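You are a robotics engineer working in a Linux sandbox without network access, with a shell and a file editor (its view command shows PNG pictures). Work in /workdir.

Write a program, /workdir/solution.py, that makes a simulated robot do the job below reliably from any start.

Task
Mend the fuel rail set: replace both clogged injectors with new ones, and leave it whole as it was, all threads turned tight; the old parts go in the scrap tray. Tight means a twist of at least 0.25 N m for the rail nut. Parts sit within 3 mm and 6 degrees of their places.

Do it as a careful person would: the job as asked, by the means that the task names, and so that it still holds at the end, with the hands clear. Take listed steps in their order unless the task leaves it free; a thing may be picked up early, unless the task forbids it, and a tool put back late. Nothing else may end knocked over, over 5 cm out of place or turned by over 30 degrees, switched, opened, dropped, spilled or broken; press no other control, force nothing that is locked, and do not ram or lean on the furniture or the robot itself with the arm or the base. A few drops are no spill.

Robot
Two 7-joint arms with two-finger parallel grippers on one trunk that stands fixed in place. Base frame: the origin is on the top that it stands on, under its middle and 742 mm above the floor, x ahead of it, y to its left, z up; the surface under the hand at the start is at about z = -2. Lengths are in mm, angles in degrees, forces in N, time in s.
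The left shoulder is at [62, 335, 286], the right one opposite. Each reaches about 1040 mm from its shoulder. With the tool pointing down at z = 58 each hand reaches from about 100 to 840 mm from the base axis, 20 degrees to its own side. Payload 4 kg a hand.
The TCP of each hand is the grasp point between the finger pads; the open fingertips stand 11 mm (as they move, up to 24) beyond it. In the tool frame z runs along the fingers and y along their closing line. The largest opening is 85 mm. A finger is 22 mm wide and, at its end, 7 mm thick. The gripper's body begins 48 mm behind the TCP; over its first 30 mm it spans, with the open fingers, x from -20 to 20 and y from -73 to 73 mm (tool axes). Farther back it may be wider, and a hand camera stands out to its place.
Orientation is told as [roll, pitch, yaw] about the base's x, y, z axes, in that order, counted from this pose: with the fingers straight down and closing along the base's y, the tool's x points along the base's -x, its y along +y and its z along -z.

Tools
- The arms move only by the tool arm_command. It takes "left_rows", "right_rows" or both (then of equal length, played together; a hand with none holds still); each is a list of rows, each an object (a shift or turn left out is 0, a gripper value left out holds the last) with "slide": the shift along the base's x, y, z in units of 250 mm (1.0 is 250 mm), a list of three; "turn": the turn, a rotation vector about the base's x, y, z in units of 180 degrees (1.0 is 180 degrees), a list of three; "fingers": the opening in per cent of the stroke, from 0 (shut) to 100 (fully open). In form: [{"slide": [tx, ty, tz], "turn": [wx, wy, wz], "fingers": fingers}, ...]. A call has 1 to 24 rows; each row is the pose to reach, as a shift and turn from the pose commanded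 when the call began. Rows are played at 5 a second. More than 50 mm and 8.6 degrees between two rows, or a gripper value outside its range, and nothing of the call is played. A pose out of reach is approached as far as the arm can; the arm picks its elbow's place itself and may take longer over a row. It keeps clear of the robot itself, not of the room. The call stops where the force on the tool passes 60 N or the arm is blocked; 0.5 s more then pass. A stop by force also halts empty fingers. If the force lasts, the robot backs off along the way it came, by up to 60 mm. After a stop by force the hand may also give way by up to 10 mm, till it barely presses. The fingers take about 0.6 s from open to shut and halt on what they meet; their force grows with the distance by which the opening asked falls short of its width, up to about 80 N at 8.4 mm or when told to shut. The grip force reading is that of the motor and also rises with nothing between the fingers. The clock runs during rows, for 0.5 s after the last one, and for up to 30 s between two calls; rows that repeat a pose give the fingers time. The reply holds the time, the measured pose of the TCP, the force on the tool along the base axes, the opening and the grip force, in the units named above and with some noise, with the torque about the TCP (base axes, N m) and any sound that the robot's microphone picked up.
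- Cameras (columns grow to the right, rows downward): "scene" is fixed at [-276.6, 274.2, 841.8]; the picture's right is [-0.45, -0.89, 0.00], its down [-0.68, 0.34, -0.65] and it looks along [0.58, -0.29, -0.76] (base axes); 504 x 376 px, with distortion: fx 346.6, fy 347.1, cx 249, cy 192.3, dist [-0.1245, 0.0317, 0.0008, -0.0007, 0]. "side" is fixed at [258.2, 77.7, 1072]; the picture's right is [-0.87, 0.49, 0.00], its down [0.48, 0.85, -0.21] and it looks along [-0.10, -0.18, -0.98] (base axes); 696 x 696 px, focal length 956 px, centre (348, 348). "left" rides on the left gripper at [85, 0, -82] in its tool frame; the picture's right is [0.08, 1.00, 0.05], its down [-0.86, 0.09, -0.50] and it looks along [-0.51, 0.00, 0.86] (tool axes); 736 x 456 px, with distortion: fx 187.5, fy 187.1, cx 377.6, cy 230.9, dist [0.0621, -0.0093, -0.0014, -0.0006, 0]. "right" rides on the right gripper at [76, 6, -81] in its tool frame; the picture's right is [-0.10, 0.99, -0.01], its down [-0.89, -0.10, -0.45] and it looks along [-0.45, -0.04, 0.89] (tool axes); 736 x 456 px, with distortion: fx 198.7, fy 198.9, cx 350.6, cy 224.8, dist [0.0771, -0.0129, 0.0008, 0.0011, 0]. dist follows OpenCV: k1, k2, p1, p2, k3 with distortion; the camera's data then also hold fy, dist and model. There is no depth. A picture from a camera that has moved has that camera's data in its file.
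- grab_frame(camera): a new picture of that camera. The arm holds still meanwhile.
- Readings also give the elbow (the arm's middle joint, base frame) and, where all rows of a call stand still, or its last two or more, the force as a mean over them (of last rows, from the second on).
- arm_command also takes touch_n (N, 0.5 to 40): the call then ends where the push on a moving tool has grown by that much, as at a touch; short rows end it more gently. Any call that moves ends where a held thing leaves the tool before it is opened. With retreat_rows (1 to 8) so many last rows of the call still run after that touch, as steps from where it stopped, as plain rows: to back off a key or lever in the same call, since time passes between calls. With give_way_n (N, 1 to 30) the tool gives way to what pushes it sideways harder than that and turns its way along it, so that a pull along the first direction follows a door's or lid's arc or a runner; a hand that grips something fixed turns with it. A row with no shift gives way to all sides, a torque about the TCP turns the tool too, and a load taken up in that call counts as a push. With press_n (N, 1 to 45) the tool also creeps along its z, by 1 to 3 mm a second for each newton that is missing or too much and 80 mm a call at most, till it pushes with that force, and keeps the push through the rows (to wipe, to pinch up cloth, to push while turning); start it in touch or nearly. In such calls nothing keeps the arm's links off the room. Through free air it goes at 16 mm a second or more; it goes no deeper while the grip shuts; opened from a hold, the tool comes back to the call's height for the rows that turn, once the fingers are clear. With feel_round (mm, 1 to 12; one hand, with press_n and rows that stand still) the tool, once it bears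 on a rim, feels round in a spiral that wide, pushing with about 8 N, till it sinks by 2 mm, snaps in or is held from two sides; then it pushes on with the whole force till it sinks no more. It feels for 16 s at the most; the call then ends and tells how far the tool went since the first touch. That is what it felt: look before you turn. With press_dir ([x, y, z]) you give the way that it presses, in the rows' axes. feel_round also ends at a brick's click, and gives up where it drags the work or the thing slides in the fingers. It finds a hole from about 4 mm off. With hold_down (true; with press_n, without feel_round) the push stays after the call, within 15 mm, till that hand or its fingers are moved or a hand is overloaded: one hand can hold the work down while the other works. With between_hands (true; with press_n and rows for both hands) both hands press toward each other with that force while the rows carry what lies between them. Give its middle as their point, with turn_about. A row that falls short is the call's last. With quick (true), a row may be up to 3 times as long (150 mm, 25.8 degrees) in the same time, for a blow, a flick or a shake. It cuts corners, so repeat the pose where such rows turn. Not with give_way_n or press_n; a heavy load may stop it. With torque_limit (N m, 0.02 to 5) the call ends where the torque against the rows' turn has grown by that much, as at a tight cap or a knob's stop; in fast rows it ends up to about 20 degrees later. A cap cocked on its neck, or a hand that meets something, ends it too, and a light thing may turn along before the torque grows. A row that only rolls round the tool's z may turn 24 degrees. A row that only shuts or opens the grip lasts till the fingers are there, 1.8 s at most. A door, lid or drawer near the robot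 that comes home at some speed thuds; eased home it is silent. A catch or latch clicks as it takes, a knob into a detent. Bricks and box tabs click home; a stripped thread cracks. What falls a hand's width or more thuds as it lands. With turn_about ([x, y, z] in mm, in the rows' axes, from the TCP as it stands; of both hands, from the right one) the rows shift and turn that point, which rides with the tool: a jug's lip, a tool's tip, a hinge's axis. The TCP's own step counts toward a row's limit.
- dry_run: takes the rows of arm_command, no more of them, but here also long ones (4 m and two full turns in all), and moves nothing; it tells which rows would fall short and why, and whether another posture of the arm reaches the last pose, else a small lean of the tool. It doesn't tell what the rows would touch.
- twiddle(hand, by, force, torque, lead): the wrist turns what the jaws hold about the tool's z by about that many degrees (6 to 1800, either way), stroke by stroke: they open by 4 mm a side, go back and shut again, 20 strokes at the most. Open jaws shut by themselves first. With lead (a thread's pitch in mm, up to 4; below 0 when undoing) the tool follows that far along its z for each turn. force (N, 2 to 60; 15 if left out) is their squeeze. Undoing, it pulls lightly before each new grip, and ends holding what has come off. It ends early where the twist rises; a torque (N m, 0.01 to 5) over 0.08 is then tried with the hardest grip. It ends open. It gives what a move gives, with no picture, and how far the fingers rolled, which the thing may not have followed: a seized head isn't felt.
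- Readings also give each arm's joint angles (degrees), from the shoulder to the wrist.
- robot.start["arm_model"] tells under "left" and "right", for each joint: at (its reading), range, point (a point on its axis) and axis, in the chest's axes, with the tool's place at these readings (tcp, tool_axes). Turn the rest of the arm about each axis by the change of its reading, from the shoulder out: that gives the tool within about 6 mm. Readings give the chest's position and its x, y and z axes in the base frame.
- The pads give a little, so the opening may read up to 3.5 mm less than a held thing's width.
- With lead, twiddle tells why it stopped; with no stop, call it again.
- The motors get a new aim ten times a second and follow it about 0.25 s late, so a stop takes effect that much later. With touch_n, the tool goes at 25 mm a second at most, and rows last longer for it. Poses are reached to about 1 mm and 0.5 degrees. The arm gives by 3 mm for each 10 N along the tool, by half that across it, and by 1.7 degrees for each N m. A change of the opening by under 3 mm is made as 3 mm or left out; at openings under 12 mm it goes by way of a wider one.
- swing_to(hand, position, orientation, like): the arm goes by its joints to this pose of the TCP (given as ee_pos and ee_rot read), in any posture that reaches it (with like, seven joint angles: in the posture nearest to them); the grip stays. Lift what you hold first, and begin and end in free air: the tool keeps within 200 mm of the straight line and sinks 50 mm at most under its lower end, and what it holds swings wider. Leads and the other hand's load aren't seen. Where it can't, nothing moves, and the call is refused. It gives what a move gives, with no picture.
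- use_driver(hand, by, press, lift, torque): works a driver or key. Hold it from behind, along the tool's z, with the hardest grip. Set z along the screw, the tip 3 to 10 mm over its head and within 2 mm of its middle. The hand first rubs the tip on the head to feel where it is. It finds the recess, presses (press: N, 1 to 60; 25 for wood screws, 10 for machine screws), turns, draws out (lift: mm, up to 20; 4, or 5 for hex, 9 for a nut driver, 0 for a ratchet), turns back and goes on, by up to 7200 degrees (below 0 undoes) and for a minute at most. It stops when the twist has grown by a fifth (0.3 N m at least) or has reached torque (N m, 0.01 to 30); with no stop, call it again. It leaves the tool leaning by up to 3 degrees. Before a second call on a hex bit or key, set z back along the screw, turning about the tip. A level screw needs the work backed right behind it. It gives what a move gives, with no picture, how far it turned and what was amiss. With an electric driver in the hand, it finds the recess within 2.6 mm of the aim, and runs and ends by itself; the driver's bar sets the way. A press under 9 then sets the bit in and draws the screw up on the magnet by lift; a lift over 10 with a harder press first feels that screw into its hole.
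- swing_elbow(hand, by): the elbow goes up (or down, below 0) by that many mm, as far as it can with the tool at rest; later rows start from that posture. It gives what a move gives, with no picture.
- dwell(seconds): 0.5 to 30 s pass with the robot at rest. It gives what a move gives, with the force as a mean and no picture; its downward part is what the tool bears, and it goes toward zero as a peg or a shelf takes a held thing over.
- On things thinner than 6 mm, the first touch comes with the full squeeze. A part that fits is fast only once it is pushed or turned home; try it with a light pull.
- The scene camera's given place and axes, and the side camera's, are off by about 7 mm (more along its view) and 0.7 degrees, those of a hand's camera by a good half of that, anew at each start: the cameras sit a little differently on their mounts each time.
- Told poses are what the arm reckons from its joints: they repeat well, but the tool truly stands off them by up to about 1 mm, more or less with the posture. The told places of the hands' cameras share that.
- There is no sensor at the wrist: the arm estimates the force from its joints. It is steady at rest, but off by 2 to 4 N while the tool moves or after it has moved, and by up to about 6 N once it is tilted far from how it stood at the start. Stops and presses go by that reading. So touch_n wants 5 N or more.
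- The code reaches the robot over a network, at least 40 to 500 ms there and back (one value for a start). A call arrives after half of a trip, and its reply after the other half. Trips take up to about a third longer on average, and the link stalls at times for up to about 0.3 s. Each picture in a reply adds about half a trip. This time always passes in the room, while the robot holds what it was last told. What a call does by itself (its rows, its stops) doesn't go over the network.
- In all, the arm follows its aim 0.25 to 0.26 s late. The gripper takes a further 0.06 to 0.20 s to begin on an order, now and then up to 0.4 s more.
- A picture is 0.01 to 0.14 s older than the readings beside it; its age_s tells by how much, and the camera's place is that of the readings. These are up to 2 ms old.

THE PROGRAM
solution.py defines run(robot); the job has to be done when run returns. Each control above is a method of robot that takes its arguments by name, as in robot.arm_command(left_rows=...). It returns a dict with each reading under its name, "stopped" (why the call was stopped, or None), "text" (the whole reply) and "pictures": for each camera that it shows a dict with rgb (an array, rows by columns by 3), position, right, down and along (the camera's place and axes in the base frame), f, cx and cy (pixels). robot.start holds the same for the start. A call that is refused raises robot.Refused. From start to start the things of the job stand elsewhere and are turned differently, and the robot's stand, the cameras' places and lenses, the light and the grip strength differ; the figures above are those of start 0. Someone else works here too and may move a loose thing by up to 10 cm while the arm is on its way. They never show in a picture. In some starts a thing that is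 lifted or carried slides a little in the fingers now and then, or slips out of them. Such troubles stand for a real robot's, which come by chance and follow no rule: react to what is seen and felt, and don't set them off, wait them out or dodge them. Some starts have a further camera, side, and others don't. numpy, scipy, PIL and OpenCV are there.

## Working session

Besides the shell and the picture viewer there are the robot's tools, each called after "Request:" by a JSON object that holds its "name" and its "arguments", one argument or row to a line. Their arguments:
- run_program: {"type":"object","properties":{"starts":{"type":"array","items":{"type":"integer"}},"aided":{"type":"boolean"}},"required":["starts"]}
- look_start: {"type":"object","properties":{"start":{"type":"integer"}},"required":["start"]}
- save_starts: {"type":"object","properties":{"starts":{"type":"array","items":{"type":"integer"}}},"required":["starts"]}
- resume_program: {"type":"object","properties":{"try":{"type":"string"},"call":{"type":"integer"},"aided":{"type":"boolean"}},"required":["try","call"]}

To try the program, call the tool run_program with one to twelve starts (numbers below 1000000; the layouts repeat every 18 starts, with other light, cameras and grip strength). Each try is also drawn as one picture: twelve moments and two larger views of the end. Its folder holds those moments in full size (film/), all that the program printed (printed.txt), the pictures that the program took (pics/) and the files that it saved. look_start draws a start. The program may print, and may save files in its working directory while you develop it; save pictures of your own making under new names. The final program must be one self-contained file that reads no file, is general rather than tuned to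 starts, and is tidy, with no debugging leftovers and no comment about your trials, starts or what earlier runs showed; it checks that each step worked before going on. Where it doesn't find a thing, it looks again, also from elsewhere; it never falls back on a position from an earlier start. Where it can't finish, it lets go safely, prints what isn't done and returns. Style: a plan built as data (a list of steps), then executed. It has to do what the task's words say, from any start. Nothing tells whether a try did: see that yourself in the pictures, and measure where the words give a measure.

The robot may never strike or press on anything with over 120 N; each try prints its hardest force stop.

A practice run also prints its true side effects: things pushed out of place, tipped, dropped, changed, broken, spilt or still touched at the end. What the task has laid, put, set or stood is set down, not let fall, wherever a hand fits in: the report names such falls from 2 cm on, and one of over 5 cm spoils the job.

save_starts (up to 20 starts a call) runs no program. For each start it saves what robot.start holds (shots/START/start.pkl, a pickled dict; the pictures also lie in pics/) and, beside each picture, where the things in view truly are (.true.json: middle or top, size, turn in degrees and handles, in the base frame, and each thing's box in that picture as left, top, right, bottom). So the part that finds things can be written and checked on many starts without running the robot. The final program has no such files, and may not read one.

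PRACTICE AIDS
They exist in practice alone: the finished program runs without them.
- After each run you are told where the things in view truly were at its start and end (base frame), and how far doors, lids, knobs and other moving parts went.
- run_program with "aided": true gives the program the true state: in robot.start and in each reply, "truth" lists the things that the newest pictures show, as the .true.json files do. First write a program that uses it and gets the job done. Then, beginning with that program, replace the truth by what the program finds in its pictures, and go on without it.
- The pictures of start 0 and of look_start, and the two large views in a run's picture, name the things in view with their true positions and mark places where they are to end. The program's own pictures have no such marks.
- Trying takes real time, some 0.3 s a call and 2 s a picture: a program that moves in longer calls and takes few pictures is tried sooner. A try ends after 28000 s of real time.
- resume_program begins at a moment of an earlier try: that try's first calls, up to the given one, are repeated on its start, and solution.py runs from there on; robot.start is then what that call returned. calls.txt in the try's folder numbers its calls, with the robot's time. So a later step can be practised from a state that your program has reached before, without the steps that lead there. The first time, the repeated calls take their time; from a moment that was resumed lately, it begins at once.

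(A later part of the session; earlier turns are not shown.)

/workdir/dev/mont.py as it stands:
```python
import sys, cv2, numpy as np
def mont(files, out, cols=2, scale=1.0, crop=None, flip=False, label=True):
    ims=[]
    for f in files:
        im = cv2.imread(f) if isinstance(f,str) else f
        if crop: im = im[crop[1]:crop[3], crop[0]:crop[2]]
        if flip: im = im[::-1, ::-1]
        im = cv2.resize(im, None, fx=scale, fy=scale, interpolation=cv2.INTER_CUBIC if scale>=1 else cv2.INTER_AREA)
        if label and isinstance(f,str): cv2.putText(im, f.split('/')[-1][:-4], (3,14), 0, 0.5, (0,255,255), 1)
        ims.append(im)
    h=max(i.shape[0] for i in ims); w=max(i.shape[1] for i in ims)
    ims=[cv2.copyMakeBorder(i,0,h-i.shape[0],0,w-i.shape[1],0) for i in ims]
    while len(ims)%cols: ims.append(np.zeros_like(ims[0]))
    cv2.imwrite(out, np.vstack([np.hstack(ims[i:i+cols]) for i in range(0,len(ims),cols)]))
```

```bash
cd /workdir/dev; cat lib.py; cat lg.sh; cat dbg.py; ls /workdir/runs | tail -14
```

```text
import glob as _g
for _f in sorted(_g.glob('/workdir/dev/src/[a-y]*.py')): exec(compile(open(_f).read(),_f,'exec'))
np.set_printoptions(precision=2,suppress=True,linewidth=200)
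from mont import mont
def vzoom(view, at, size=80, px=400, up=(0,0,1), parts=(), covers=(), hulls=(), pts=(), gain=1.0, img=None):
    at=np.asarray(at,float); eye=view.camera.at; v=at-eye; D=norm(v); v=v/D
    r=unit(np.cross(v,up)); d=np.cross(v,r); g=(np.arange(px)-px/2+.5)/px*size
    uv=view.project(at+g[None,:,None]*r+g[:,None,None]*d).astype(np.float32)
    src=np.clip(view.rgb[...,::-1]*gain,0,255).astype(np.uint8) if img is None else img
    im=cv2.remap(src,uv[...,0],uv[...,1],cv2.INTER_CUBIC)
    def pp(P):
        c=(np.asarray(P,float)-eye)@np.array([r,d,v]).T; return c[:,:2]/np.maximum(c[:,2:],1)*D/size*px+px/2-.5
    if len(parts):
        w,n=outline(view,parts,covers)
        for p in pp(w@np.vstack(parts)): cv2.circle(im,tuple((p*16).astype(int)),12,(0,0,255),-1,cv2.LINE_AA,4)
    for h in hulls: cv2.polylines(im,[cv2.convexHull((pp(h)*16).astype(np.int32))],True,(0,255,255),1,cv2.LINE_AA,4)
    if len(pts):
        for p in pp(pts): cv2.circle(im,tuple((p*16).astype(int)),24,(255,0,255),-1,cv2.LINE_AA,4)
    return im
def fixed(p): return View(p,camera_of(p))
import pickle
def loadview(f, corr=None):
    d=pickle.load(open(f,'rb')); p=dict(d['pic']); p['rgb']=cv2.imdecode(p['rgb'],1)
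    v=View(p,camera_of(p)@(corr or Pose(*d['corr']))); v.mount=Pose(*d['mount']); v.tool=camera_of(p)@v.mount.inverse(); v=v.without([v.tool(x) for x in gripper_parts(d['gap'])])
    v.d=d; v.pic=p; v.tag=d['tag']; v.hand=d['hand']; v.gap=d['gap']; v.file=f
    return v
def views(run): return [loadview(f) for f in sorted(_g.glob(f'/workdir/runs/{run}/v*.pkl'))]
def rtruth(run): return pickle.load(open(f'/workdir/runs/{run}/truth.pkl','rb'))
def vortho(v,z=0,x=(-150,750),y=(-800,800),mm=3,img=None):
    P=np.stack(np.broadcast_arrays(np.arange(x[1],x[0],-mm)[:,None],np.arange(y[1],y[0],-mm)[None],z),-1).astype(float); uv=v.project(P).astype(np.float32)
    src=np.clip(v.rgb[...,::-1]*v.clear[...,None],0,255).astype(np.uint8) if img is None else img
    return cv2.remap(src,uv[...,0],uv[...,1],cv2.INTER_LINEAR)
def bgr(v): return np.clip(v.rgb[...,::-1],0,255).astype(np.uint8)
SURV=['015_start2']+['016_start%d'%i for i in (0,3,7,9,13,16)]

def armparts(v):
    out=[]
    for n in ('left','right'):
        h=Hand.__new__(Hand); h.name=n; h.side=1 if n=='left' else -1; h.shoulder=SHOULDER*(1,h.side,1); h.readings=v.d['readings']; h.held=None
        out+=h.parts() if n!=v.hand else h.arm_parts()
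    return out
def survey(r,tags=('start','rest','inner','front')): return [v.without(armparts(v)+STAND_PARTS) for v in views(r) if v.tag in tags]
def tfix(r):
    T=rtruth(r); N=sorted([np.array(t['centre']) for t in T if t['name']=='rail nut'],key=lambda p:-p[1]); s=norm((N[1]-N[0])[:2])/316
    rail=[t for t in T if t['name']=='fuel rail'][0]
    return upright([*((N[0]+N[1])/2)[:2],rail['centre'][2]-123*s],heading(N[1]-N[0])),s
def seatedparts(F,s): return [p for x in SEATS for p in (F@upright(np.array([x,0,SEAT_HEIGHT])*s)).place(INJECTOR_BODY,s)]
def flat(v,P,a,b,ra,rb,s,k=8,step=5,gain=1.3):
    A=np.arange(ra[0]*k,ra[1]*k)/k; B=np.arange(rb[1]*k,rb[0]*k,-1)/k
    uv=v.project(P(s*(A[None,:,None]*np.array(a)+B[:,None,None]*np.array(b)))).astype(np.float32)
    im=cv2.remap(np.clip(v.rgb[...,::-1]*gain,0,255).astype(np.uint8),uv[...,0],uv[...,1],cv2.INTER_CUBIC); g=im.copy()
    for i,x in enumerate(A):
        if x%step==0: cv2.line(g,(i,0),(i,len(B)),(0,255,255),1)
    for i,x in enumerate(B):
        if x%step==0: cv2.line(g,(0,i),(len(A),i),(0,255,255),1)
    im=cv2.addWeighted(im,.85,g,.15,0)
    for i,x in enumerate(A):
        if x%(2*step)==0: cv2.putText(im,str(int(x)),(i+1,10),0,.35,(0,0,255))
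    for i,x in enumerate(B):
        if x%(2*step)==0: cv2.putText(im,str(int(x)),(1,i-1),0,.35,(0,0,255))
    return im
def V(run,n): return loadview(f'/workdir/runs/{run}/v{n:03d}.pkl')
def meta(run): return [(int(f[-7:-4]),pickle.load(open(f,'rb'))) for f in sorted(_g.glob(f'/workdir/runs/{run}/v*.pkl'))]
def runs(p): return [f.split('/')[-1] for f in sorted(_g.glob(f'/workdir/runs/{p}_start*'))]
def sel(p,who='',tag=''): return [V(r,n) for r in runs(p) for n,d in meta(r) if who in d['who'] and tag in (d['tag'] or '')]
def held(v): return v.tool@Pose(*v.d['held'][v.hand][1])
def scale(v): return v.d['bench'][1]
def frame(v): return Pose(*v.d['bench'][0])
def label(im,v,t=''): cv2.putText(im,v.file.split('/')[-2].replace('_start',' s')+' '+v.file[-7:-4]+' '+t,(3,13),0,.45,(0,255,255)); return im
def near(v,p,kind=''): return min((t for t in v.d['truth'] if 'centre' in t and kind in t['name']),key=lambda t:norm(p-t['centre']),default=None)
def show(ims,cols): mont(ims,'/workdir/v/a.jpg',cols); print('shown',len(ims))
def bench_of(r):
    import os
    f='/tmp/bench_%s.pkl'%r
    if not os.path.exists(f): pickle.dump(Bench([v.without(armparts(v)+STAND_PARTS) for v in (V(r,n) for n in range(1,9))]),open(f,'wb'))
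    return pickle.load(open(f,'rb'))
def sync(b,d):
    b.frame=Pose(*d['bench'][0]); b.scale=d['bench'][1]
    for t,(_,p),l in zip(b.things,d['bench'][2],d.get('lost') or [0]*9): t.pose=Pose(*p); t.scale=b.scale; t.lost=l
def pairs(r,kind='nut'):
    M=meta(r); skip=False
    for (n,d),(m,e) in zip(M,M[1:]):
        if skip: skip=False; continue
        if kind in (d['tag'] or '') and 'look_at' in d['who'].split('<') and 'look_at' in e['who'].split('<') and e['truth']:
            skip=True; vs=[V(r,n),V(r,m)]; table=frame(vs[0]).at[2]
            class T: pass
            sg=[]
            for v in vs: t=T(); t.camera=v.tool; sg.append((t,v.tool.backed(-100).at))
            place=crossing(sg); far=norm(place-vs[0].tool.at)>200
            if angle_between(vs[0].tool.axes[:,2],vs[1].tool.axes[:,2])<5:
                t=vs[0].tool; place=t.at+t.axes[:,2]*(table+10-t.at[2])/t.axes[2,2]; far=norm(place-t.at)>200
            yield n,[v.without(armparts(v)) for v in vs],place,far,e
#!/bin/bash
# lg.sh run from to : compact log lines between call numbers
awk -v a=$2 -v b=$3 '{n=substr($2,2)+0} n>=a && n<=b' /workdir/runs/$1/log.txt | sed 's/  */ /g; s/\[ /[/g; s/ \]/]/g; s/cpu.*//; s/stopped: //; s/^ *[0-9.]* //' | ( [ -z "$Q" ] && sed 's/ q \[[^]]*\]//' || cat ) | cut -c1-${W:-170}

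# ---- dev instrumentation
import builtins as _b, pickle as _p, time as _t, sys as _s
np.set_printoptions(precision=2, suppress=True, linewidth=220)
_log = open('log.txt', 'w'); _S = dict(t=0, n=0, calls=0, truth=None)
def log(*a): _b.print('%6.1f #%d' % (_S['t'], _S['calls']), *a, file=_log, flush=True)
def print(*a): log('PRINT', *a); _b.print(*a)
def _who(k=2):
    f = _s._getframe(k); names = []
    while f and len(names) < 3:
        if not f.f_code.co_name.startswith(('_', '<')) and f.f_code.co_name not in ('command',): names.append(f.f_code.co_name)
        f = f.f_back
    return '<'.join(names)
class _Spy:
    def __init__(s, r): s.r = r; s.start = r.start; s.Refused = r.Refused; _S['truth'] = r.start.get('truth')
    def __getattr__(s, n):
        def _f(**k):
            r = getattr(s.r, n)(**k); _S['calls'] += 1; _S['t'] = r.get('t', _S['t'])
            if n == 'grab_frame': _S['truth'] = r.get('truth'); return r
            if n == 'dry_run':
                if 'every row' not in r['text']: log('   dry', _who(), r['text'][:200].replace('\n', ' | '))
                return r
            for h in ('left', 'right'):
                if h + '_rows' in k or k.get('hand') == h:
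                    extra = [l[:110] for l in r['text'].split('\n') if not l.startswith(('left_', 'right_', 'chest', 't:', 'left joints', 'right joints'))]
                    log('  ', h[0].upper(), _who(), np.array(r[h + '_ee_pos']), np.array(r[h + '_ee_rot']), 'g', r[h + '_finger_gap'], 'F', np.round(r[h + '_contact_force']).astype(int), 'T', r[h + '_wrist_torque'][2], 'q', np.round(r[h + '_joint angles']).astype(int), *extra)
            return r
        return _f
_view = Hand.look
def _pp(P): return P and (P.at, P.axes)
def _saving_view(self, picture=None):
    picture = picture or self.robot.grab_frame(camera=self.name)['pictures'][self.name]
    v = _view(self, picture); _S['n'] += 1; w = _S.get('w')
    d = dict(picture); d['rgb'] = cv2.imencode('.png', np.asarray(picture['rgb']))[1]
    _p.dump(dict(pic=d, hand=self.name, gap=self.gap, mount=_pp(self.mount), corr=_pp(self.correction), who=_who(), tag=_S.get('tag'), truth=_S['truth'], call=_S['calls'],
                 held={h.name: (h.held.name, _pp(h.grip)) for h in (w.hands if w else []) if h.held}, bench=w and w.bench and (_pp(w.bench.frame), w.bench.scale, [(t.name, _pp(t.pose)) for t in w.bench.things]), lost=w and w.bench and [t.lost for t in w.bench.things],
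                 readings={k: x for k, x in self.readings.items() if k.startswith(('left_', 'right_'))}), open('v%03d.pkl' % _S['n'], 'wb'))
    log('   view', _S['n'], self.name, _who())
    return v
def look(self, picture=None): return _saving_view(self, picture)
Hand.look = look
def _cmp(thing, pose):
    if pose is None: return 'NONE'
    kind = thing.name.split()[-1]
    c = pose(np.array({'nut': (0, 0, 7.5), 'rail': (0, 0, 23), 'injector': (0, -5, 32)}[kind]) * thing.scale)
    T = [t for t in _S['truth'] or [] if t['name'].endswith(kind)]
    out = '%s yaw %.1f tilt %.1f' % (c.round(1), heading(pose.axes[:, 0]), angle_between(pose.axes[:, 2], Z))
    if T: t = min(T, key=lambda t: norm(c - t['centre'])); out += ' | err %s yaw %s tilt %s' % ((c - t['centre']).round(1), t['yaw'], t['tilt'])
    return out
def _watch(cls, name):
    f = getattr(cls, name)
    def _g(self, *a, **k):
        t = _t.process_time(); _S['deep'] = _S.get('deep', 0) + 1
        try: r = f(self, *a, **k)
        finally: _S['deep'] -= 1
        if _S['deep']: return r
        if name == 'fit_in_hand':
            h = _s._getframe(1).f_locals.get('taker') or _s._getframe(1).f_locals.get('self')
            log('SEE', self.name, name, _cmp(self, h.pose @ r), 'grip', r.at.round(1), 'chg', *[x.round(1) for x in a[1].way_to(r)], 'cpu %.1f' % (_t.process_time() - t))
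        else: log('SEE', self.name, name, 'match %.2f' % r[1], _cmp(self, r[0]), 'cpu %.1f' % (_t.process_time() - t))
        return r
    setattr(cls, name, _g)
for _c in Thing.__subclasses__(): _watch(_c, 'find'); _watch(_c, 'fit'); _watch(_c, 'fit_in_hand')
def _step(title, f):
    def _g(w, *a):
        _S['w'] = w; _S['tag'] = title; log('STEP', title); return f(w, *a)
    return _g
_las = look_at_seat
def look_at_seat(w, inj):
    _las(w, inj); log('SEE seat', _cmp(inj, inj.pose), 'home yaw %.1f' % heading(inj.home.axes[:, 0]))
_run = run
def run(robot):
    PLAN[:] = [(t, _step(t, f), *a) for t, f, *a in PLAN]
    try: _run(_Spy(robot))
    except Exception:
        import traceback; log('CRASH', traceback.format_exc()); _b.print('CRASH', traceback.format_exc()[-400:])
026_start81
027_start73
028_start82
028_start83
028_start84
028_start85
028_start86
028_start87
028_start88
028_start89
028_start90
028_start91
028_start92
028_start99
```

```bash
cd /workdir/runs; grep -h "meets_twist" 028_start*/log.txt | sed 's/  */ /g; s/ q \[[^]]*\]//' | cut -c1-330; for r in 82 85 88 90; do echo $r; grep -n -B8 "may not be tight" 028_start$r/log.txt | grep -v view | head -1 | cut -c1-50; done
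```

```text
 933.2 #457 L meets_twist<turn_down<screw_on_nut [300.3 50.3 151.1] [ 0.1 0. -110.3] g 34.7 F [-2 2 0] T 0.03 fingers rolled: 1.0 strokes: 2 stopped: the twist at the wrist rose to the torque asked for
1022.3 #487 L meets_twist<turn_down<screw_on_nut [300. 50.5 151. ] [ 0. 0. -109.1] g 34.4 F [-2 2 -1] T 0.18 fingers rolled: 1.0 strokes: 2 stopped: the twist at the wrist rose to the torque asked for
1229.8 #576 R meets_twist<turn_down<screw_on_nut [ 245.5 -237. 151.1] [ 0. 0. -23.6] g 34.7 F [-2 1 0] T 0.04 fingers rolled: 1.0 strokes: 2 stopped: the twist at the wrist rose to the torque asked for
1264.7 #595 R meets_twist<turn_down<screw_on_nut [ 245.9 -237.2 151.9] [ -0.3 -0.1 -80.9] g 34.7 F [0 2 0] T 0.07 fingers rolled: 30.0 strokes: 1
 965.9 #477 L meets_twist<turn_down<screw_on_nut [280.1 124.7 160.7] [ -0.1 0.2 115.8] g 38.8 F [2 0 1] T 0.0 fingers rolled: 30.0 strokes: 1
1052.0 #507 L meets_twist<turn_down<screw_on_nut [280.3 125.1 161. ] [ 0. -0.2 -95.8] g 38.8 F [2 0 0] T 0.15 fingers rolled: 1.0 strokes: 2 stopped: the twist at the wrist rose to the torque asked for
1250.1 #594 R meets_twist<turn_down<screw_on_nut [ 284. -210. 161.9] [ 0. 0. 98.4] g 38.8 F [ 1 -1 1] T 0.13 fingers rolled: 1.0 strokes: 2 stopped: the twist at the wrist rose to the torque asked for
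1307.4 #617 R meets_twist<turn_down<screw_on_nut [ 284. -209.7 160.2] [ -0.1 0.3 -25.9] g 39.1 F [1 0 1] T 0.07 fingers rolled: 0.0 strokes: 2 stopped: the twist at the wrist rose to the torque asked for
1080.2 #541 L meets_twist<turn_down<screw_on_nut [304.6 199.5 149.1] [ 0. 0.1 156.8] g 34.5 F [0 0 0] T -0.07 fingers rolled: 1.0 strokes: 2 stopped: the twist at the wrist rose to the torque asked for
1116.2 #560 L meets_twist<turn_down<screw_on_nut [304. 199.9 150.4] [ -0.3 0.1 -83.6] g 34.5 F [1 0 1] T 0.03 fingers rolled: 0.0 strokes: 2 stopped: the twist at the wrist rose to the torque asked for
1335.1 #654 R meets_twist<turn_down<screw_on_nut [263.8 -97.9 147. ] [ 0.1 0. -125. ] g 34.8 F [1 0 0] T -0.03 fingers rolled: 0.0 strokes: 2 stopped: the twist at the wrist rose to the torque asked for
1372.1 #673 R meets_twist<turn_down<screw_on_nut [264.5 -97.3 147.3] [-0.1 0. -3.7] g 34.5 F [0 0 0] T 0.19 fingers rolled: 1.0 strokes: 2 stopped: the twist at the wrist rose to the torque asked for
 933.5 #445 L meets_twist<turn_down<screw_on_nut [279.3 216.7 154.3] [ 0. 0.1 -138.5] g 35.4 F [-1 0 -1] T 0.05 fingers rolled: 1.0 strokes: 2 stopped: the twist at the wrist rose to the torque asked for
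 986.1 #468 L meets_twist<turn_down<screw_on_nut [279.8 216.7 154.2] [ -0.1 -0.4 -171.4] g 35.4 F [-2 -1 0] T -0.03 fingers rolled: 30.0 strokes: 1
1191.6 #554 R meets_twist<turn_down<screw_on_nut [263.7 -87. 153.2] [ 0. -0.2 -89.6] g 35.4 F [ 1 0 -1] T -0.1 fingers rolled: 0.0 strokes: 2 stopped: the twist at the wrist rose to the torque asked for
1255.9 #577 R meets_twist<turn_down<screw_on_nut [263.6 -87.9 152.2] [ 0.1 -0.2 174.4] g 35.4 F [0 0 0] T -0.2 fingers rolled: 0.0 strokes: 2 stopped: the twist at the wrist rose to the torque asked for
1098.5 #508 L meets_twist<turn_down<screw_on_nut [272. 111.9 164. ] [ 0. -0.3 74.9] g 38.1 F [-1 0 0] T 0.13 fingers rolled: 0.0 strokes: 2 stopped: the twist at the wrist rose to the torque asked for
1140.3 #527 L meets_twist<turn_down<screw_on_nut [271.9 111.8 162.6] [ 0.2 0.1 -101.5] g 38.4 F [-1 1 0] T 0.05 fingers rolled: 1.0 strokes: 2 stopped: the twist at the wrist rose to the torque asked for
1362.7 #616 R meets_twist<turn_down<screw_on_nut [ 323. -212.3 163.4] [ 0.1 -0.5 141.8] g 38.4 F [ 0 -1 0] T 0.11 fingers rolled: 0.0 strokes: 2 stopped: the twist at the wrist rose to the torque asked for
1405.2 #636 R meets_twist<turn_down<screw_on_nut [ 323.3 -212.2 163.5] [ -0.1 0.5 -30.3] g 38.1 F [ 0 -1 -2] T 0.02 fingers rolled: 0.0 strokes: 2 stopped: the twist at the wrist rose to the torque asked for
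 919.6 #460 L meets_twist<turn_down<screw_on_nut [293.3 253.3 164.6] [ -0.2 -0.2 -99.9] g 38.9 F [0 2 0] T 0.16 fingers rolled: 17.0 strokes: 2 stopped: the twist at the wrist rose to the torque asked for
 957.4 #479 L meets_twist<turn_down<screw_on_nut [293.6 253. 165.4] [ -0.2 0.1 140. ] g 38.9 F [ 1 3 -1] T 0.06 fingers rolled: 30.0 strokes: 1
1155.1 #564 R meets_twist<turn_down<screw_on_nut [239.9 -78.2 166.2] [ 0.2 -0.1 -143. ] g 38.9 F [-2 1 -1] T 0.06 fingers rolled: 1.0 strokes: 2 stopped: the twist at the wrist rose to the torque asked for
1195.5 #584 R meets_twist<turn_down<screw_on_nut [240.5 -78.4 166. ] [ -0.1 -0.4 -24.2] g 38.9 F [-1 1 1] T 0.0 fingers rolled: 1.0 strokes: 2 stopped: the twist at the wrist rose to the torque asked for
1133.0 #558 L meets_twist<turn_down<screw_on_nut [190.6 77.9 147.9] [-0.1 0. -1.5] g 35.1 F [-1 -1 0] T 0.03 fingers rolled: 0.0 strokes: 2 stopped: the twist at the wrist rose to the torque asked for
1183.2 #579 L meets_twist<turn_down<screw_on_nut [190.2 77.9 148. ] [-0.3 0.1 15.8] g 35.1 F [-1 0 0] T -0.04 fingers rolled: 0.0 strokes: 2 stopped: the twist at the wrist rose to the torque asked for
1445.8 #683 R meets_twist<turn_down<screw_on_nut [ 221.2 -220.2 148.7] [ 0. 0.2 -48.1] g 35.1 F [-3 0 0] T -0.12 fingers rolled: 30.0 strokes: 2
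1520.9 #710 R meets_twist<turn_down<screw_on_nut [ 221.2 -219.8 148.3] [ -0.4 -0.1 -55.9] g 35.1 F [-2 0 -1] T -0.13 fingers rolled: 0.0 strokes: 2 stopped: the twist at the wrist rose to the torque asked for
1054.6 #477 L meets_twist<turn_down<screw_on_nut [210.6 124.8 153.1] [-0.1 0.1 80.3] g 35.3 F [-1 1 2] T -0.14 fingers rolled: 30.0 strokes: 2
1146.3 #507 L meets_twist<turn_down<screw_on_nut [210.6 124.8 152.5] [ -0.2 -0.1 -105.5] g 35.3 F [-2 0 0] T -0.11 fingers rolled: 1.0 strokes: 2 stopped: the twist at the wrist rose to the torque asked for
1432.0 #625 R meets_twist<turn_down<screw_on_nut [ 261.7 -173.7 152.5] [ -0.1 0. -33.6] g 36.3 F [1 1 0] T -0.15 fingers rolled: 17.0 strokes: 2 stopped: the twist at the wrist rose to the torque asked for
1524.3 #656 R meets_twist<turn_down<screw_on_nut [ 260.8 -173. 151.4] [ -0.2 0. -41.1] g 35.6 F [ 0 -1 1] T -0.14 fingers rolled: 30.0 strokes: 2
1110.9 #515 L meets_twist<turn_down<screw_on_nut [309.9 233.3 147.8] [ 0. 0. -170.5] g 34.5 F [ 1 0 -1] T 0.2 fingers rolled: 1.0 strokes: 2 stopped: the twist at the wrist rose to the torque asked for
1152.4 #534 L meets_twist<turn_down<screw_on_nut [310.1 233.3 148.4] [ -0.2 0. -82.4] g 34.5 F [1 0 0] T 0.16 fingers rolled: 1.0 strokes: 2 stopped: the twist at the wrist rose to the torque asked for
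1376.1 #624 R meets_twist<turn_down<screw_on_nut [243.5 -52.3 148.3] [ 0. 0.4 -99. ] g 34.8 F [ 0 1 -2] T 0.06 fingers rolled: 0.0 strokes: 2 stopped: the twist at the wrist rose to the torque asked for
1417.1 #643 R meets_twist<turn_down<screw_on_nut [243.1 -53.6 148.1] [-0.2 0.1 -4.9] g 34.5 F [-1 2 1] T 0.08 fingers rolled: 1.0 strokes: 2 stopped: the twist at the wrist rose to the torque asked for
82
617-1275.4 #602    R roll<look_at_nut<screw_on_nut
85
486- 996.8 #475    L roll<look_at_nut<screw_on_nut
88
500- 966.8 #486    L roll<look_at_nut<screw_on_nut
90
675-1537.2 #663    R roll<look_at_nut<screw_on_nut
```

```bash
cd /workdir/dev; cat src/g_bench.py; cat src/d_parts.py
```

```text
# ---------------------------------------------------------------- the bench

def find_set(views):
    """The manifold's frame and the scale of the set, from the mounted rail; None if it isn't seen."""
    rough = blue_streak(views, RAIL_HEIGHT + 20, 250)
    if rough is None:
        return None
    pose = rough[0] if rough[0].axes[0, 1] > 0 else rough[0].turned(Z * 180)

    def rail(x):
        return pose.nudged((*x[:3], 0, 0, x[3])) @ upright(-22 * x[4] * Z)

    def shape(x):
        nuts = [rail(x)(np.array([stud, 0, 32]) * x[4]) for stud in STUDS]
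        return rail_outlines(rail(x), x[4], [nut + NUT * x[4] for nut in nuts])[:1] + [
            outline for nut in nuts for outline in nut_outlines(upright(nut), x[4])]

    fits = []
    for start in ((0, 0, 0, 0, scale) for scale in (0.92, 0.97, 1.02, 1.07)):
        x, shares = align(views, lambda x: shape(x + start), (8, 5, 8, 2, 0.04))
        fits.append((shares[0] + shares[1:].mean(), x + start))
    x = max(fits, key=lambda fit: fit[0])[1]
    return rail(x) @ upright(-RAIL_HEIGHT * x[4] * Z), x[4]


def find_tray(views, table):
    """The scrap tray's pose and its half sides and height; None if it isn't seen."""
    chart, rim = (Chart(*WORK_AREA, table + height, 2.5) for height in (0, TRAY_HEIGHT))
    red = np.minimum(*(level.votes(views, lambda view: view.mask("red")) for level in (chart, rim)))
    for pose, size in map(rectangle, chart.patches(red > 0.55, 6000, 40000)):
        if size[0] < 1.5 * size[1]:
            start = np.array([0, 0, 0, size[0] / 2 + 1, size[1] / 2 + 1, TRAY_HEIGHT])

            def tray(x):
                return pose.nudged((x[0], x[1], 0, 0, 0, x[2]))

            def shape(x):
                return [("red", [tray(x)(box((-x[3], x[3]), (-x[4], x[4]), (0, x[5])))], [])]

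            x = start + align(views, lambda x: shape(x + start), (8, 8, 5, 8, 8, 3), (8, 6, 4, 3, 3))[0]
            return tray(x), x[3:]
    return None


def find_holder(views, frame, scale):
    """The parts of the spares holder, a black plate with two pale sockets beside the manifold, if it is seen."""
    places = frame(box(np.r_[-360:-190:3, 190:360:3], np.arange(-90, 90, 3), (0,)))
    plate = np.vstack([box((-19, 19), np.linspace(-54, 54, 6), (4,)), box((-8, 8), (-54, 54), (4,))])
    sockets = np.vstack([lathe((21, 10.5), sides=6) + (0, y, 0) for y in (-32, 32)])
    around = np.vstack([box((-29, 29), np.linspace(-54, 54, 4), (0,)), box((-12, 12), (-64, 64), (0,))])
    pale, dark = (offsets * scale @ frame.axes.T for offsets in (np.vstack([sockets, around]), plate))
    contrasts = contrast(views, places, pale, dark)
    if contrasts.max() < 0.35:
        return []

    def holder(x):
        return Pose(places[contrasts.argmax()] + (*x, 0), frame.axes).place(HOLDER, scale)

    def shape(x):
        plate, *sockets = holder(x)
        return [("dark", [plate], sockets), ("light", sockets, [])]

    return holder(align(views, shape, (3, 3), (3, 2.5, 2))[0])


def find_leaflet(views, frame):
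    """The space that the leaflet takes up behind the manifold, from print that two views both show.

    If too little of it is matched, that is all the space in which it may stand.
    """
    sheet = frame @ Pose(180 * Y, turn(X * (90 - LEAFLET_LEAN)))
    grid = sheet(Chart((-450, 450), (0, 340), 0, 1.0).points)
    sift, features, points = cv2.SIFT_create(contrastThreshold=0.02), [], []
    for view in views:
        pixels = view.project(grid)
        clear = cv2.erode(np.uint8(sample(view.clear, pixels) > 0.99), np.ones((9, 9)))
        spots, descriptors = sift.detectAndCompute(np.uint8(sample(view.tint("light"), pixels).clip(0, 255)), clear)
        if len(spots) > 2:
            rays = unit([grid[round(spot.pt[1]), round(spot.pt[0])] - view.camera.at for spot in spots])
            features.append((view.camera.at, rays, descriptors))
    for (eye, rays, descriptors), (other_eye, other_rays, others) in itertools.combinations(features, 2):
        for best, second in cv2.BFMatcher().knnMatch(descriptors, others, k=2):
            a, b = rays[best.queryIdx], other_rays[best.trainIdx]
            if best.distance < 0.8 * second.distance and angle_between(a, b) > 8:
                ways = np.column_stack([a, -b, unit(np.cross(a, b))])
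                along, other_along, miss = np.linalg.solve(ways, other_eye - eye)
                if abs(miss) < 6 and min(along, other_along) > 0:
                    points.append(eye + along * a)
    points = np.array([point for point in points if 15 < frame.local(point)[2] < 320]).reshape(-1, 3)
    best = np.zeros((0, 3))
    for yaw, foot in itertools.product(range(-24, 25), range(100, 320, 3)):
        stand = frame @ upright(foot * Y, yaw)
        local = stand.local(points)
        on_sheet = local[abs(local[:, 1] - local[:, 2] * np.tan(np.radians(LEAFLET_LEAN))) < 6]
        if len(on_sheet) > len(best):
            best, pose = on_sheet, stand
    if len(best) < 25:
        return (frame @ upright(125 * Y))(LEAFLET * (400, 1, 1))
    left, right = np.percentile(best[:, 0], (0.5, 99.5))
    half = max((right - left) / 2 + 35, LEAFLET_WIDTH - (right - left) / 2)
    return (pose @ upright((left + right) / 2 * X))(LEAFLET * (half, 1, 1))


def plain_table(views, chart):
    """Which points of a chart the views show as bare table: even, and of the colour that most of it has."""
    def plain(view):
        logs = np.log(cv2.GaussianBlur(view.rgb, (0, 0), 1.5) + 10)
        hues = logs - logs.mean(2, keepdims=True)
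        pixels = view.project(chart.points[view.shows(chart.points)]).astype(int)
        usual = np.median(hues[pixels[:, 1], pixels[:, 0]], axis=0) if len(pixels) else ORIGIN
        even = cv2.morphologyEx(logs.mean(2), cv2.MORPH_GRADIENT, np.ones((5, 5))) < 0.15
        return (even & (norm(hues - usual) < 0.08)) & view.clear

    return chart.votes(views, plain) > 0.6


def green_places(views, table):
    """Places on the table where the views agree that something green lies or stands, the likeliest first."""
    places = []
    for height in (10, 38):
        chart = Chart(*WORK_AREA, table + height, 2.5)
        votes = chart.votes(views, lambda view: view.mask("green"))
        for level in (0.3, 0.6):
            places += [(len(patch) * level, patch.mean(0)) for patch in chart.patches(votes > level, 100, 2500)]
    chosen = []
    for _, place in sorted(places, key=lambda place: -place[0]):
        if all(norm((place - other)[:2]) > 28 for other in chosen):
            chosen.append(place)
    return chosen


def find_spares(views, table, scale):
    """The loose new injectors, the likeliest first."""
    spares = []
    for place in green_places(views, table)[:5]:
        patch = place + box((-8, 0, 8), (-8, 0, 8), (0,))
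        showing = [view for view in views if sample(view.mask("green"), view.project(patch)).mean() > 0.15]
        spare = Injector(upright(place), scale, mounted=False)
        spare.pose, match = spare.find(showing, place, 30, table)
        if match > FAINT_MATCH and all(norm(spare.middle() - other.middle()) > 18 for other in spares):
            spares.append(spare)
    return spares


class Bench:
    """What is known about the table and the things on it."""

    def __init__(self, views):
        found = find_set(views)
        if found is None:
            raise Trouble("the fuel rail is not in view")
        self.frame, self.scale = found
        self.rail = Rail(self.spot(0, RAIL_HEIGHT), self.scale)
        self.nuts = [Nut(self.spot(x, NUT_HEIGHT), self.scale) for x in STUDS]
        self.studs = [nut.pose.at for nut in self.nuts]
        self.seated = [Injector(self.spot(x, SEAT_HEIGHT), self.scale) for x in SEATS]
        self.leaflet = find_leaflet(views, self.frame)
        views = [view.without([self.leaflet] + self.rail.parts()) for view in views]
        self.clogged_seats = self.find_clogged(views)
        for seat in self.clogged_seats:
            self.seated[seat].tint = "brown"
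        views = [view.without(part for injector in self.seated for part in injector.parts()) for view in views]
        self.tray, self.tray_size = find_tray(views, self.table) or (None, None)
        self.spares = find_spares(views, self.table, self.scale)[:2]
        if self.tray is None or len(self.spares) < 2:
            raise Trouble("the scrap tray or a new injector is not in view")
        views = [view.without(self.frame.place(MANIFOLD, self.scale)) for view in views]
        self.holder = find_holder(views, self.frame, self.scale)
        self.chart = Chart((60, 700), (-620, 620), self.table, 5)
        near_set = (abs(self.frame.local(self.chart.points)[..., :2]) < (550, 380)).all(2)
        self.bare = plain_table(views, self.chart) & near_set
        self.things = [self.rail, *self.nuts, *self.seated, *self.spares]

    def find_clogged(self, views):
        """The two seats whose injectors are not green."""
        greens = np.array([injector.overlap(views) for injector in self.seated])
        order = np.argsort(greens)
        if greens[order[2]] < 0.15 + greens[order[1]]:
            raise Trouble("the clogged injectors cannot be told from the good ones")
        return sorted(order[:2])

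    @property
    def table(self):
        return self.frame.at[2]

    def spot(self, x, height):
        return self.frame @ upright(np.array([x, 0, height]) * self.scale)

    def fit_to_ear(self, views, number):
        """Takes the set's height from close views of the rail's ear under a nut, and the stud's place from the nut."""
        covers = [part for nut in self.nuts for part in nut.parts()]

        def shape(x):
            return rail_outlines(self.rail.pose.nudged((0, x[0], x[1], 0, 0, x[2])), self.scale, covers)[:1]

        rise = align(views, shape, (2, 3, 0.5))[0][1] * Z
        self.frame, self.rail.pose = self.frame.moved(rise), self.rail.pose.moved(rise)
        self.studs[number] = np.array([*self.nuts[number].pose.at[:2], self.spot(0, NUT_HEIGHT).at[2]])

    def fit_to_studs(self):
        """Takes the manifold's frame from where the studs were seen to come through the rail's ears."""
        first, second = self.studs
        self.scale = norm(second - first) / (STUDS[1] - STUDS[0])
        self.frame = upright((first + second) / 2 - NUT_HEIGHT * self.scale * Z, heading(second - first))
        self.rail.pose = self.spot(0, RAIL_HEIGHT)
        for injector, x in zip(self.seated, SEATS):
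            injector.pose = injector.home = self.spot(x, SEAT_HEIGHT)
        for thing in self.things:
            thing.scale = self.scale

    def tray_parts(self):
        a, b, height = self.tray_size
        walls = [wall * (sign, sign, 1) for sign in (-1, 1)
                 for wall in (box((a - 6, a), (-b, b), (0, height)), box((-a, a), (b - 6, b), (0, height)))]
        return self.tray.place(walls)

    def is_in_tray(self, thing):
        return (abs(self.tray.local(thing.middle())) < self.tray_size - 8)[:2].all()

    def parts(self, leave_out):
        """All that stands on the table."""
        things = [thing for thing in self.things if thing not in leave_out and not thing.lost]
        return (self.frame.place(MANIFOLD, self.scale) + [self.leaflet] + self.tray_parts() + self.holder
                + [part for thing in things for part in thing.parts()])

    def lookalikes(self, thing):
        """The parts that could be taken for a thing."""
        others = [other for other in self.things if other.name == thing.name and other is not thing]
        fixtures = self.holder[1:] if thing in self.nuts else STAND_PARTS
        return [part for other in others for part in other.parts()] + fixtures

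    def free_room(self, leave_out):
        """A function that tells how far points are from anything that is not bare table."""
        def cells(points):
            return ((points - self.chart.points[0, 0]) / self.chart.step)[..., 1::-1]

        free = np.pad(np.uint8(self.bare)[1:-1, 1:-1], 1)
        for part in self.parts(leave_out) + STAND_PARTS:
            paint(free, cells(part), 0)
        room = cv2.distanceTransform(free, cv2.DIST_L2, 5) * self.chart.step
        return lambda points: sample(room, cells(points))
# ---------------------------------------------------------------- the parts' shapes

# The manifold's frame: on the table between the studs, x along the row, y toward the plenum.
SEATS, STUDS = (-108, -36, 36, 108), (-158, 158)
SEAT_HEIGHT, RAIL_HEIGHT, NUT_HEIGHT, STUD_TOP = 45.4, 100.0, 131.0, 143.0
MANIFOLD = ([box((-176, 176), (-25, 25), (0, 42)), rod((-130, 103, 38), (125, 103, 38), 27),
             box((124, 130), (75, 131), (0, 68))]
            + [rod((x, 0, 43), (x, 0, 58), 14) for x in SEATS]
            + [rod((x, 26, 24), (x, 84, 40), 15) for x in SEATS]
            + [part + (x, 0, 0) for x in STUDS for part in (
                box((-20, 20), (-50, 50), (0, 4)), box((-6, 6), (-45, 45), (4, 8)),
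                rod((0, 0, 43), (0, 0, 126), 10), rod((0, 0, 126), (0, 0, STUD_TOP), 3))])

# The rail, from the middle of its cups' rims.
RAIL_TUBE = np.vstack([box((-129, 129), (-11, 11), (13, 29)), box((-129, 129), (-9, 9), (31,))])
RAIL_EARS = [part for x in STUDS for part in (box((0.81 * x, x), (-7.8, 7.8), (26, 31)),
                                              lathe((26, 11), (31, 11)) + (x, 0, 0))]
RAIL_CUPS = [lathe((0, 10.3), (13, 10.3)) + (x, 0, 0) for x in SEATS]
RAIL_VALVE = [lathe((31, 6.5), (35.5, 6.5), sides=6), lathe((35.5, 4.7), (45.5, 4.7))]
RAIL = [RAIL_TUBE, *RAIL_EARS, *RAIL_CUPS, *RAIL_VALVE]

# A nut, from the boss on its underside. Its faces are told by their rims and holes,
# and by rings that lie in the hole, on the face, inside the rim and outside it.
NUT = lathe((0, 8.7), (3.5, 12.5), (15, 12.5))
NUT_EDGES = {1: [("any", lathe((15, 11.8))), ("dark", lathe((15, 4.1)))],
             -1: [("any", lathe((3.5, 12))), ("dark", lathe((0, 4.1)))]}
NUT_RINGS = {1: lathe((15, 2.5), (15, 8), (15, 10), (15, 14), sides=16),
             -1: lathe((0, 2.5), (0, 6.7), (3.5, 10.5), (3.5, 14.5), sides=16)}

# An injector, from the tip of its nozzle, with the connector toward -y.
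CONNECTOR = Pose(46.0 * Z, turn(X * 23.5))
INJECTOR_BODY = [lathe((23, 9.9), (50.8, 9.9), (54, 7.5)), CONNECTOR(box((-6.9, 6.9), (-19, -6), (-4.4, 4.4)))]
INJECTOR_ENDS = [lathe((0.5, 5), (3, 6.5), (13.5, 6.5)), lathe((13.5, 8.9), (23, 8.9)),
                 lathe((54, 6.4), (61, 6.4), (64, 4.3))]
INJECTOR_RINGS = [lathe((7.8, 6.8)), lathe((59.5, 6.7))]
INJECTOR_SOCKET = [CONNECTOR(box((-5.5, 5.5), (-19.4, -18.4), (-4, 4)))]
INJECTOR = INJECTOR_BODY + INJECTOR_ENDS

# The spares holder, from the table under its middle.
HOLDER = [box((-24, 24), (-59, 59), (0, 4))] + [lathe((4, 14), (21, 14)) + (0, y, 0) for y in (-32, 32)]

TRAY_HEIGHT = 36.0

# The leaflet's stand, from the middle of its front edge; x runs from -1 to 1 over its width.
LEAFLET = np.vstack([box((-1, 1), (-8, 215), (0,)), box((-1, 1), (150, 215), (297,))])
LEAFLET_LEAN, LEAFLET_WIDTH = 28.0, 430.0
```

```bash
cd /workdir/runs; grep -oh "heard[^|]*" 02[68]_start*/log.txt | cut -c1-70 | sort | uniq -c | sort -rn | head -20; grep -n "PRINT\|STEP" 028_start86/log.txt | cut -c1-170 | head -70
```

```text
     46 heard: pop
     30 heard: snap
     10 heard: snap stopped in row 14 (left hand): the force on the tool chang
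      2 heard: snap stopped in row 14 (right hand): the force on the tool chan
      1 heard: thud stopped in row 8 (left hand): the held thing left the tool
      1 heard: thud stopped in row 5 (right hand): the held thing left the too
      1 heard: thud stopped in row 5 (left hand): the held thing left the tool
      1 heard: thud stopped in row 15 (right hand): the held thing left the to
      1 heard: snap stopped in row 6 (left hand): the force on the tool change
3:   0.0 #0 STEP find the set, the tray and the new injectors
32:  68.1 #31 STEP take off the first rail nut
128: 263.3 #146 PRINT Trouble in the step 'take off the first rail nut': the nut is nowhere to be seen.
131: 266.7 #148 STEP take off the first rail nut
208: 443.9 #223 STEP take off the second rail nut
289: 628.5 #302 STEP take off the rail
308: 663.1 #320 STEP scrap the first clogged injector
335: 710.6 #349 STEP scrap the second clogged injector
360: 757.2 #376 STEP fit the first new injector
397: 823.4 #409 PRINT Trouble in the step 'fit the first new injector': the fingers did not shut on the injector.
401: 828.4 #412 STEP fit the first new injector
442: 898.3 #449 PRINT Trouble in the step 'fit the first new injector': the fingers did not shut on the injector.
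446: 903.3 #452 STEP fit the first new injector
542:1025.0 #539 PRINT Trouble in the step 'fit the first new injector': the injector does not snap into its seat.
544:1026.9 #540 STEP fit the first new injector
548:1037.6 #544 PRINT Trouble in the step 'fit the first new injector': the injector did not come down on the table.
550:1039.5 #545 STEP fit the first new injector
555:1050.8 #550 PRINT Trouble in the step 'fit the first new injector': the injector did not come down on the table.
557:1052.7 #551 STEP fit the first new injector
562:1063.9 #556 PRINT Trouble in the step 'fit the first new injector': the injector did not come down on the table.
564:1065.7 #557 STEP fit the first new injector
568:1077.9 #561 PRINT Trouble in the step 'fit the first new injector': the injector did not come down on the table.
570:1079.8 #562 STEP fit the first new injector
574:1088.1 #566 PRINT Trouble in the step 'fit the first new injector': the injector did not come down on the table.
576:1090.1 #567 STEP bring the hands clear
580:1102.3 #571 PRINT Trouble in the step 'bring the hands clear': the injector did not come down on the table.
582:1104.1 #572 STEP bring the hands clear
586:1113.7 #576 PRINT Trouble in the step 'bring the hands clear': the injector did not come down on the table.
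588:1115.5 #577 STEP bring the hands clear
592:1126.9 #581 PRINT Trouble in the step 'bring the hands clear': the injector did not come down on the table.
594:1128.7 #582 STEP bring the hands clear
599:1139.0 #587 PRINT Trouble in the step 'bring the hands clear': the injector did not come down on the table.
601:1140.8 #588 STEP bring the hands clear
605:1149.2 #592 PRINT Trouble in the step 'bring the hands clear': the injector did not come down on the table.
607:1151.0 #593 STEP bring the hands clear
612:1160.8 #598 PRINT Trouble in the step 'bring the hands clear': the injector did not come down on the table.
614:1162.6 #599 STEP bring the hands clear
619:1173.7 #604 PRINT Trouble in the step 'bring the hands clear': the injector did not come down on the table.
621:1175.5 #605 STEP bring the hands clear
625:1183.7 #609 PRINT Trouble in the step 'bring the hands clear': the injector did not come down on the table.
627:1185.5 #610 PRINT Not done: fit the first new injector; fit the second new injector; put the rail back; screw the first rail nut on tight; screw the second rail nut o
```

```bash
cd /workdir/runs; ls 028_start86 | grep -v pkl; ls 028_start86/film; ls /workdir/runs/*.png /workdir/runs/028_start86/*.png 2>/dev/null | head
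```

```text
calls.txt
film
film.png
log.txt
pics
printed.txt
solution.py
00_0s.png
01_55s.png
02_92s.png
03_142s.png
04_210s.png
05_297s.png
06_380s.png
07_532s.png
08_731s.png
09_954s.png
10_1062s.png
11_1186s.png
/workdir/runs/028_start86/film.png
```

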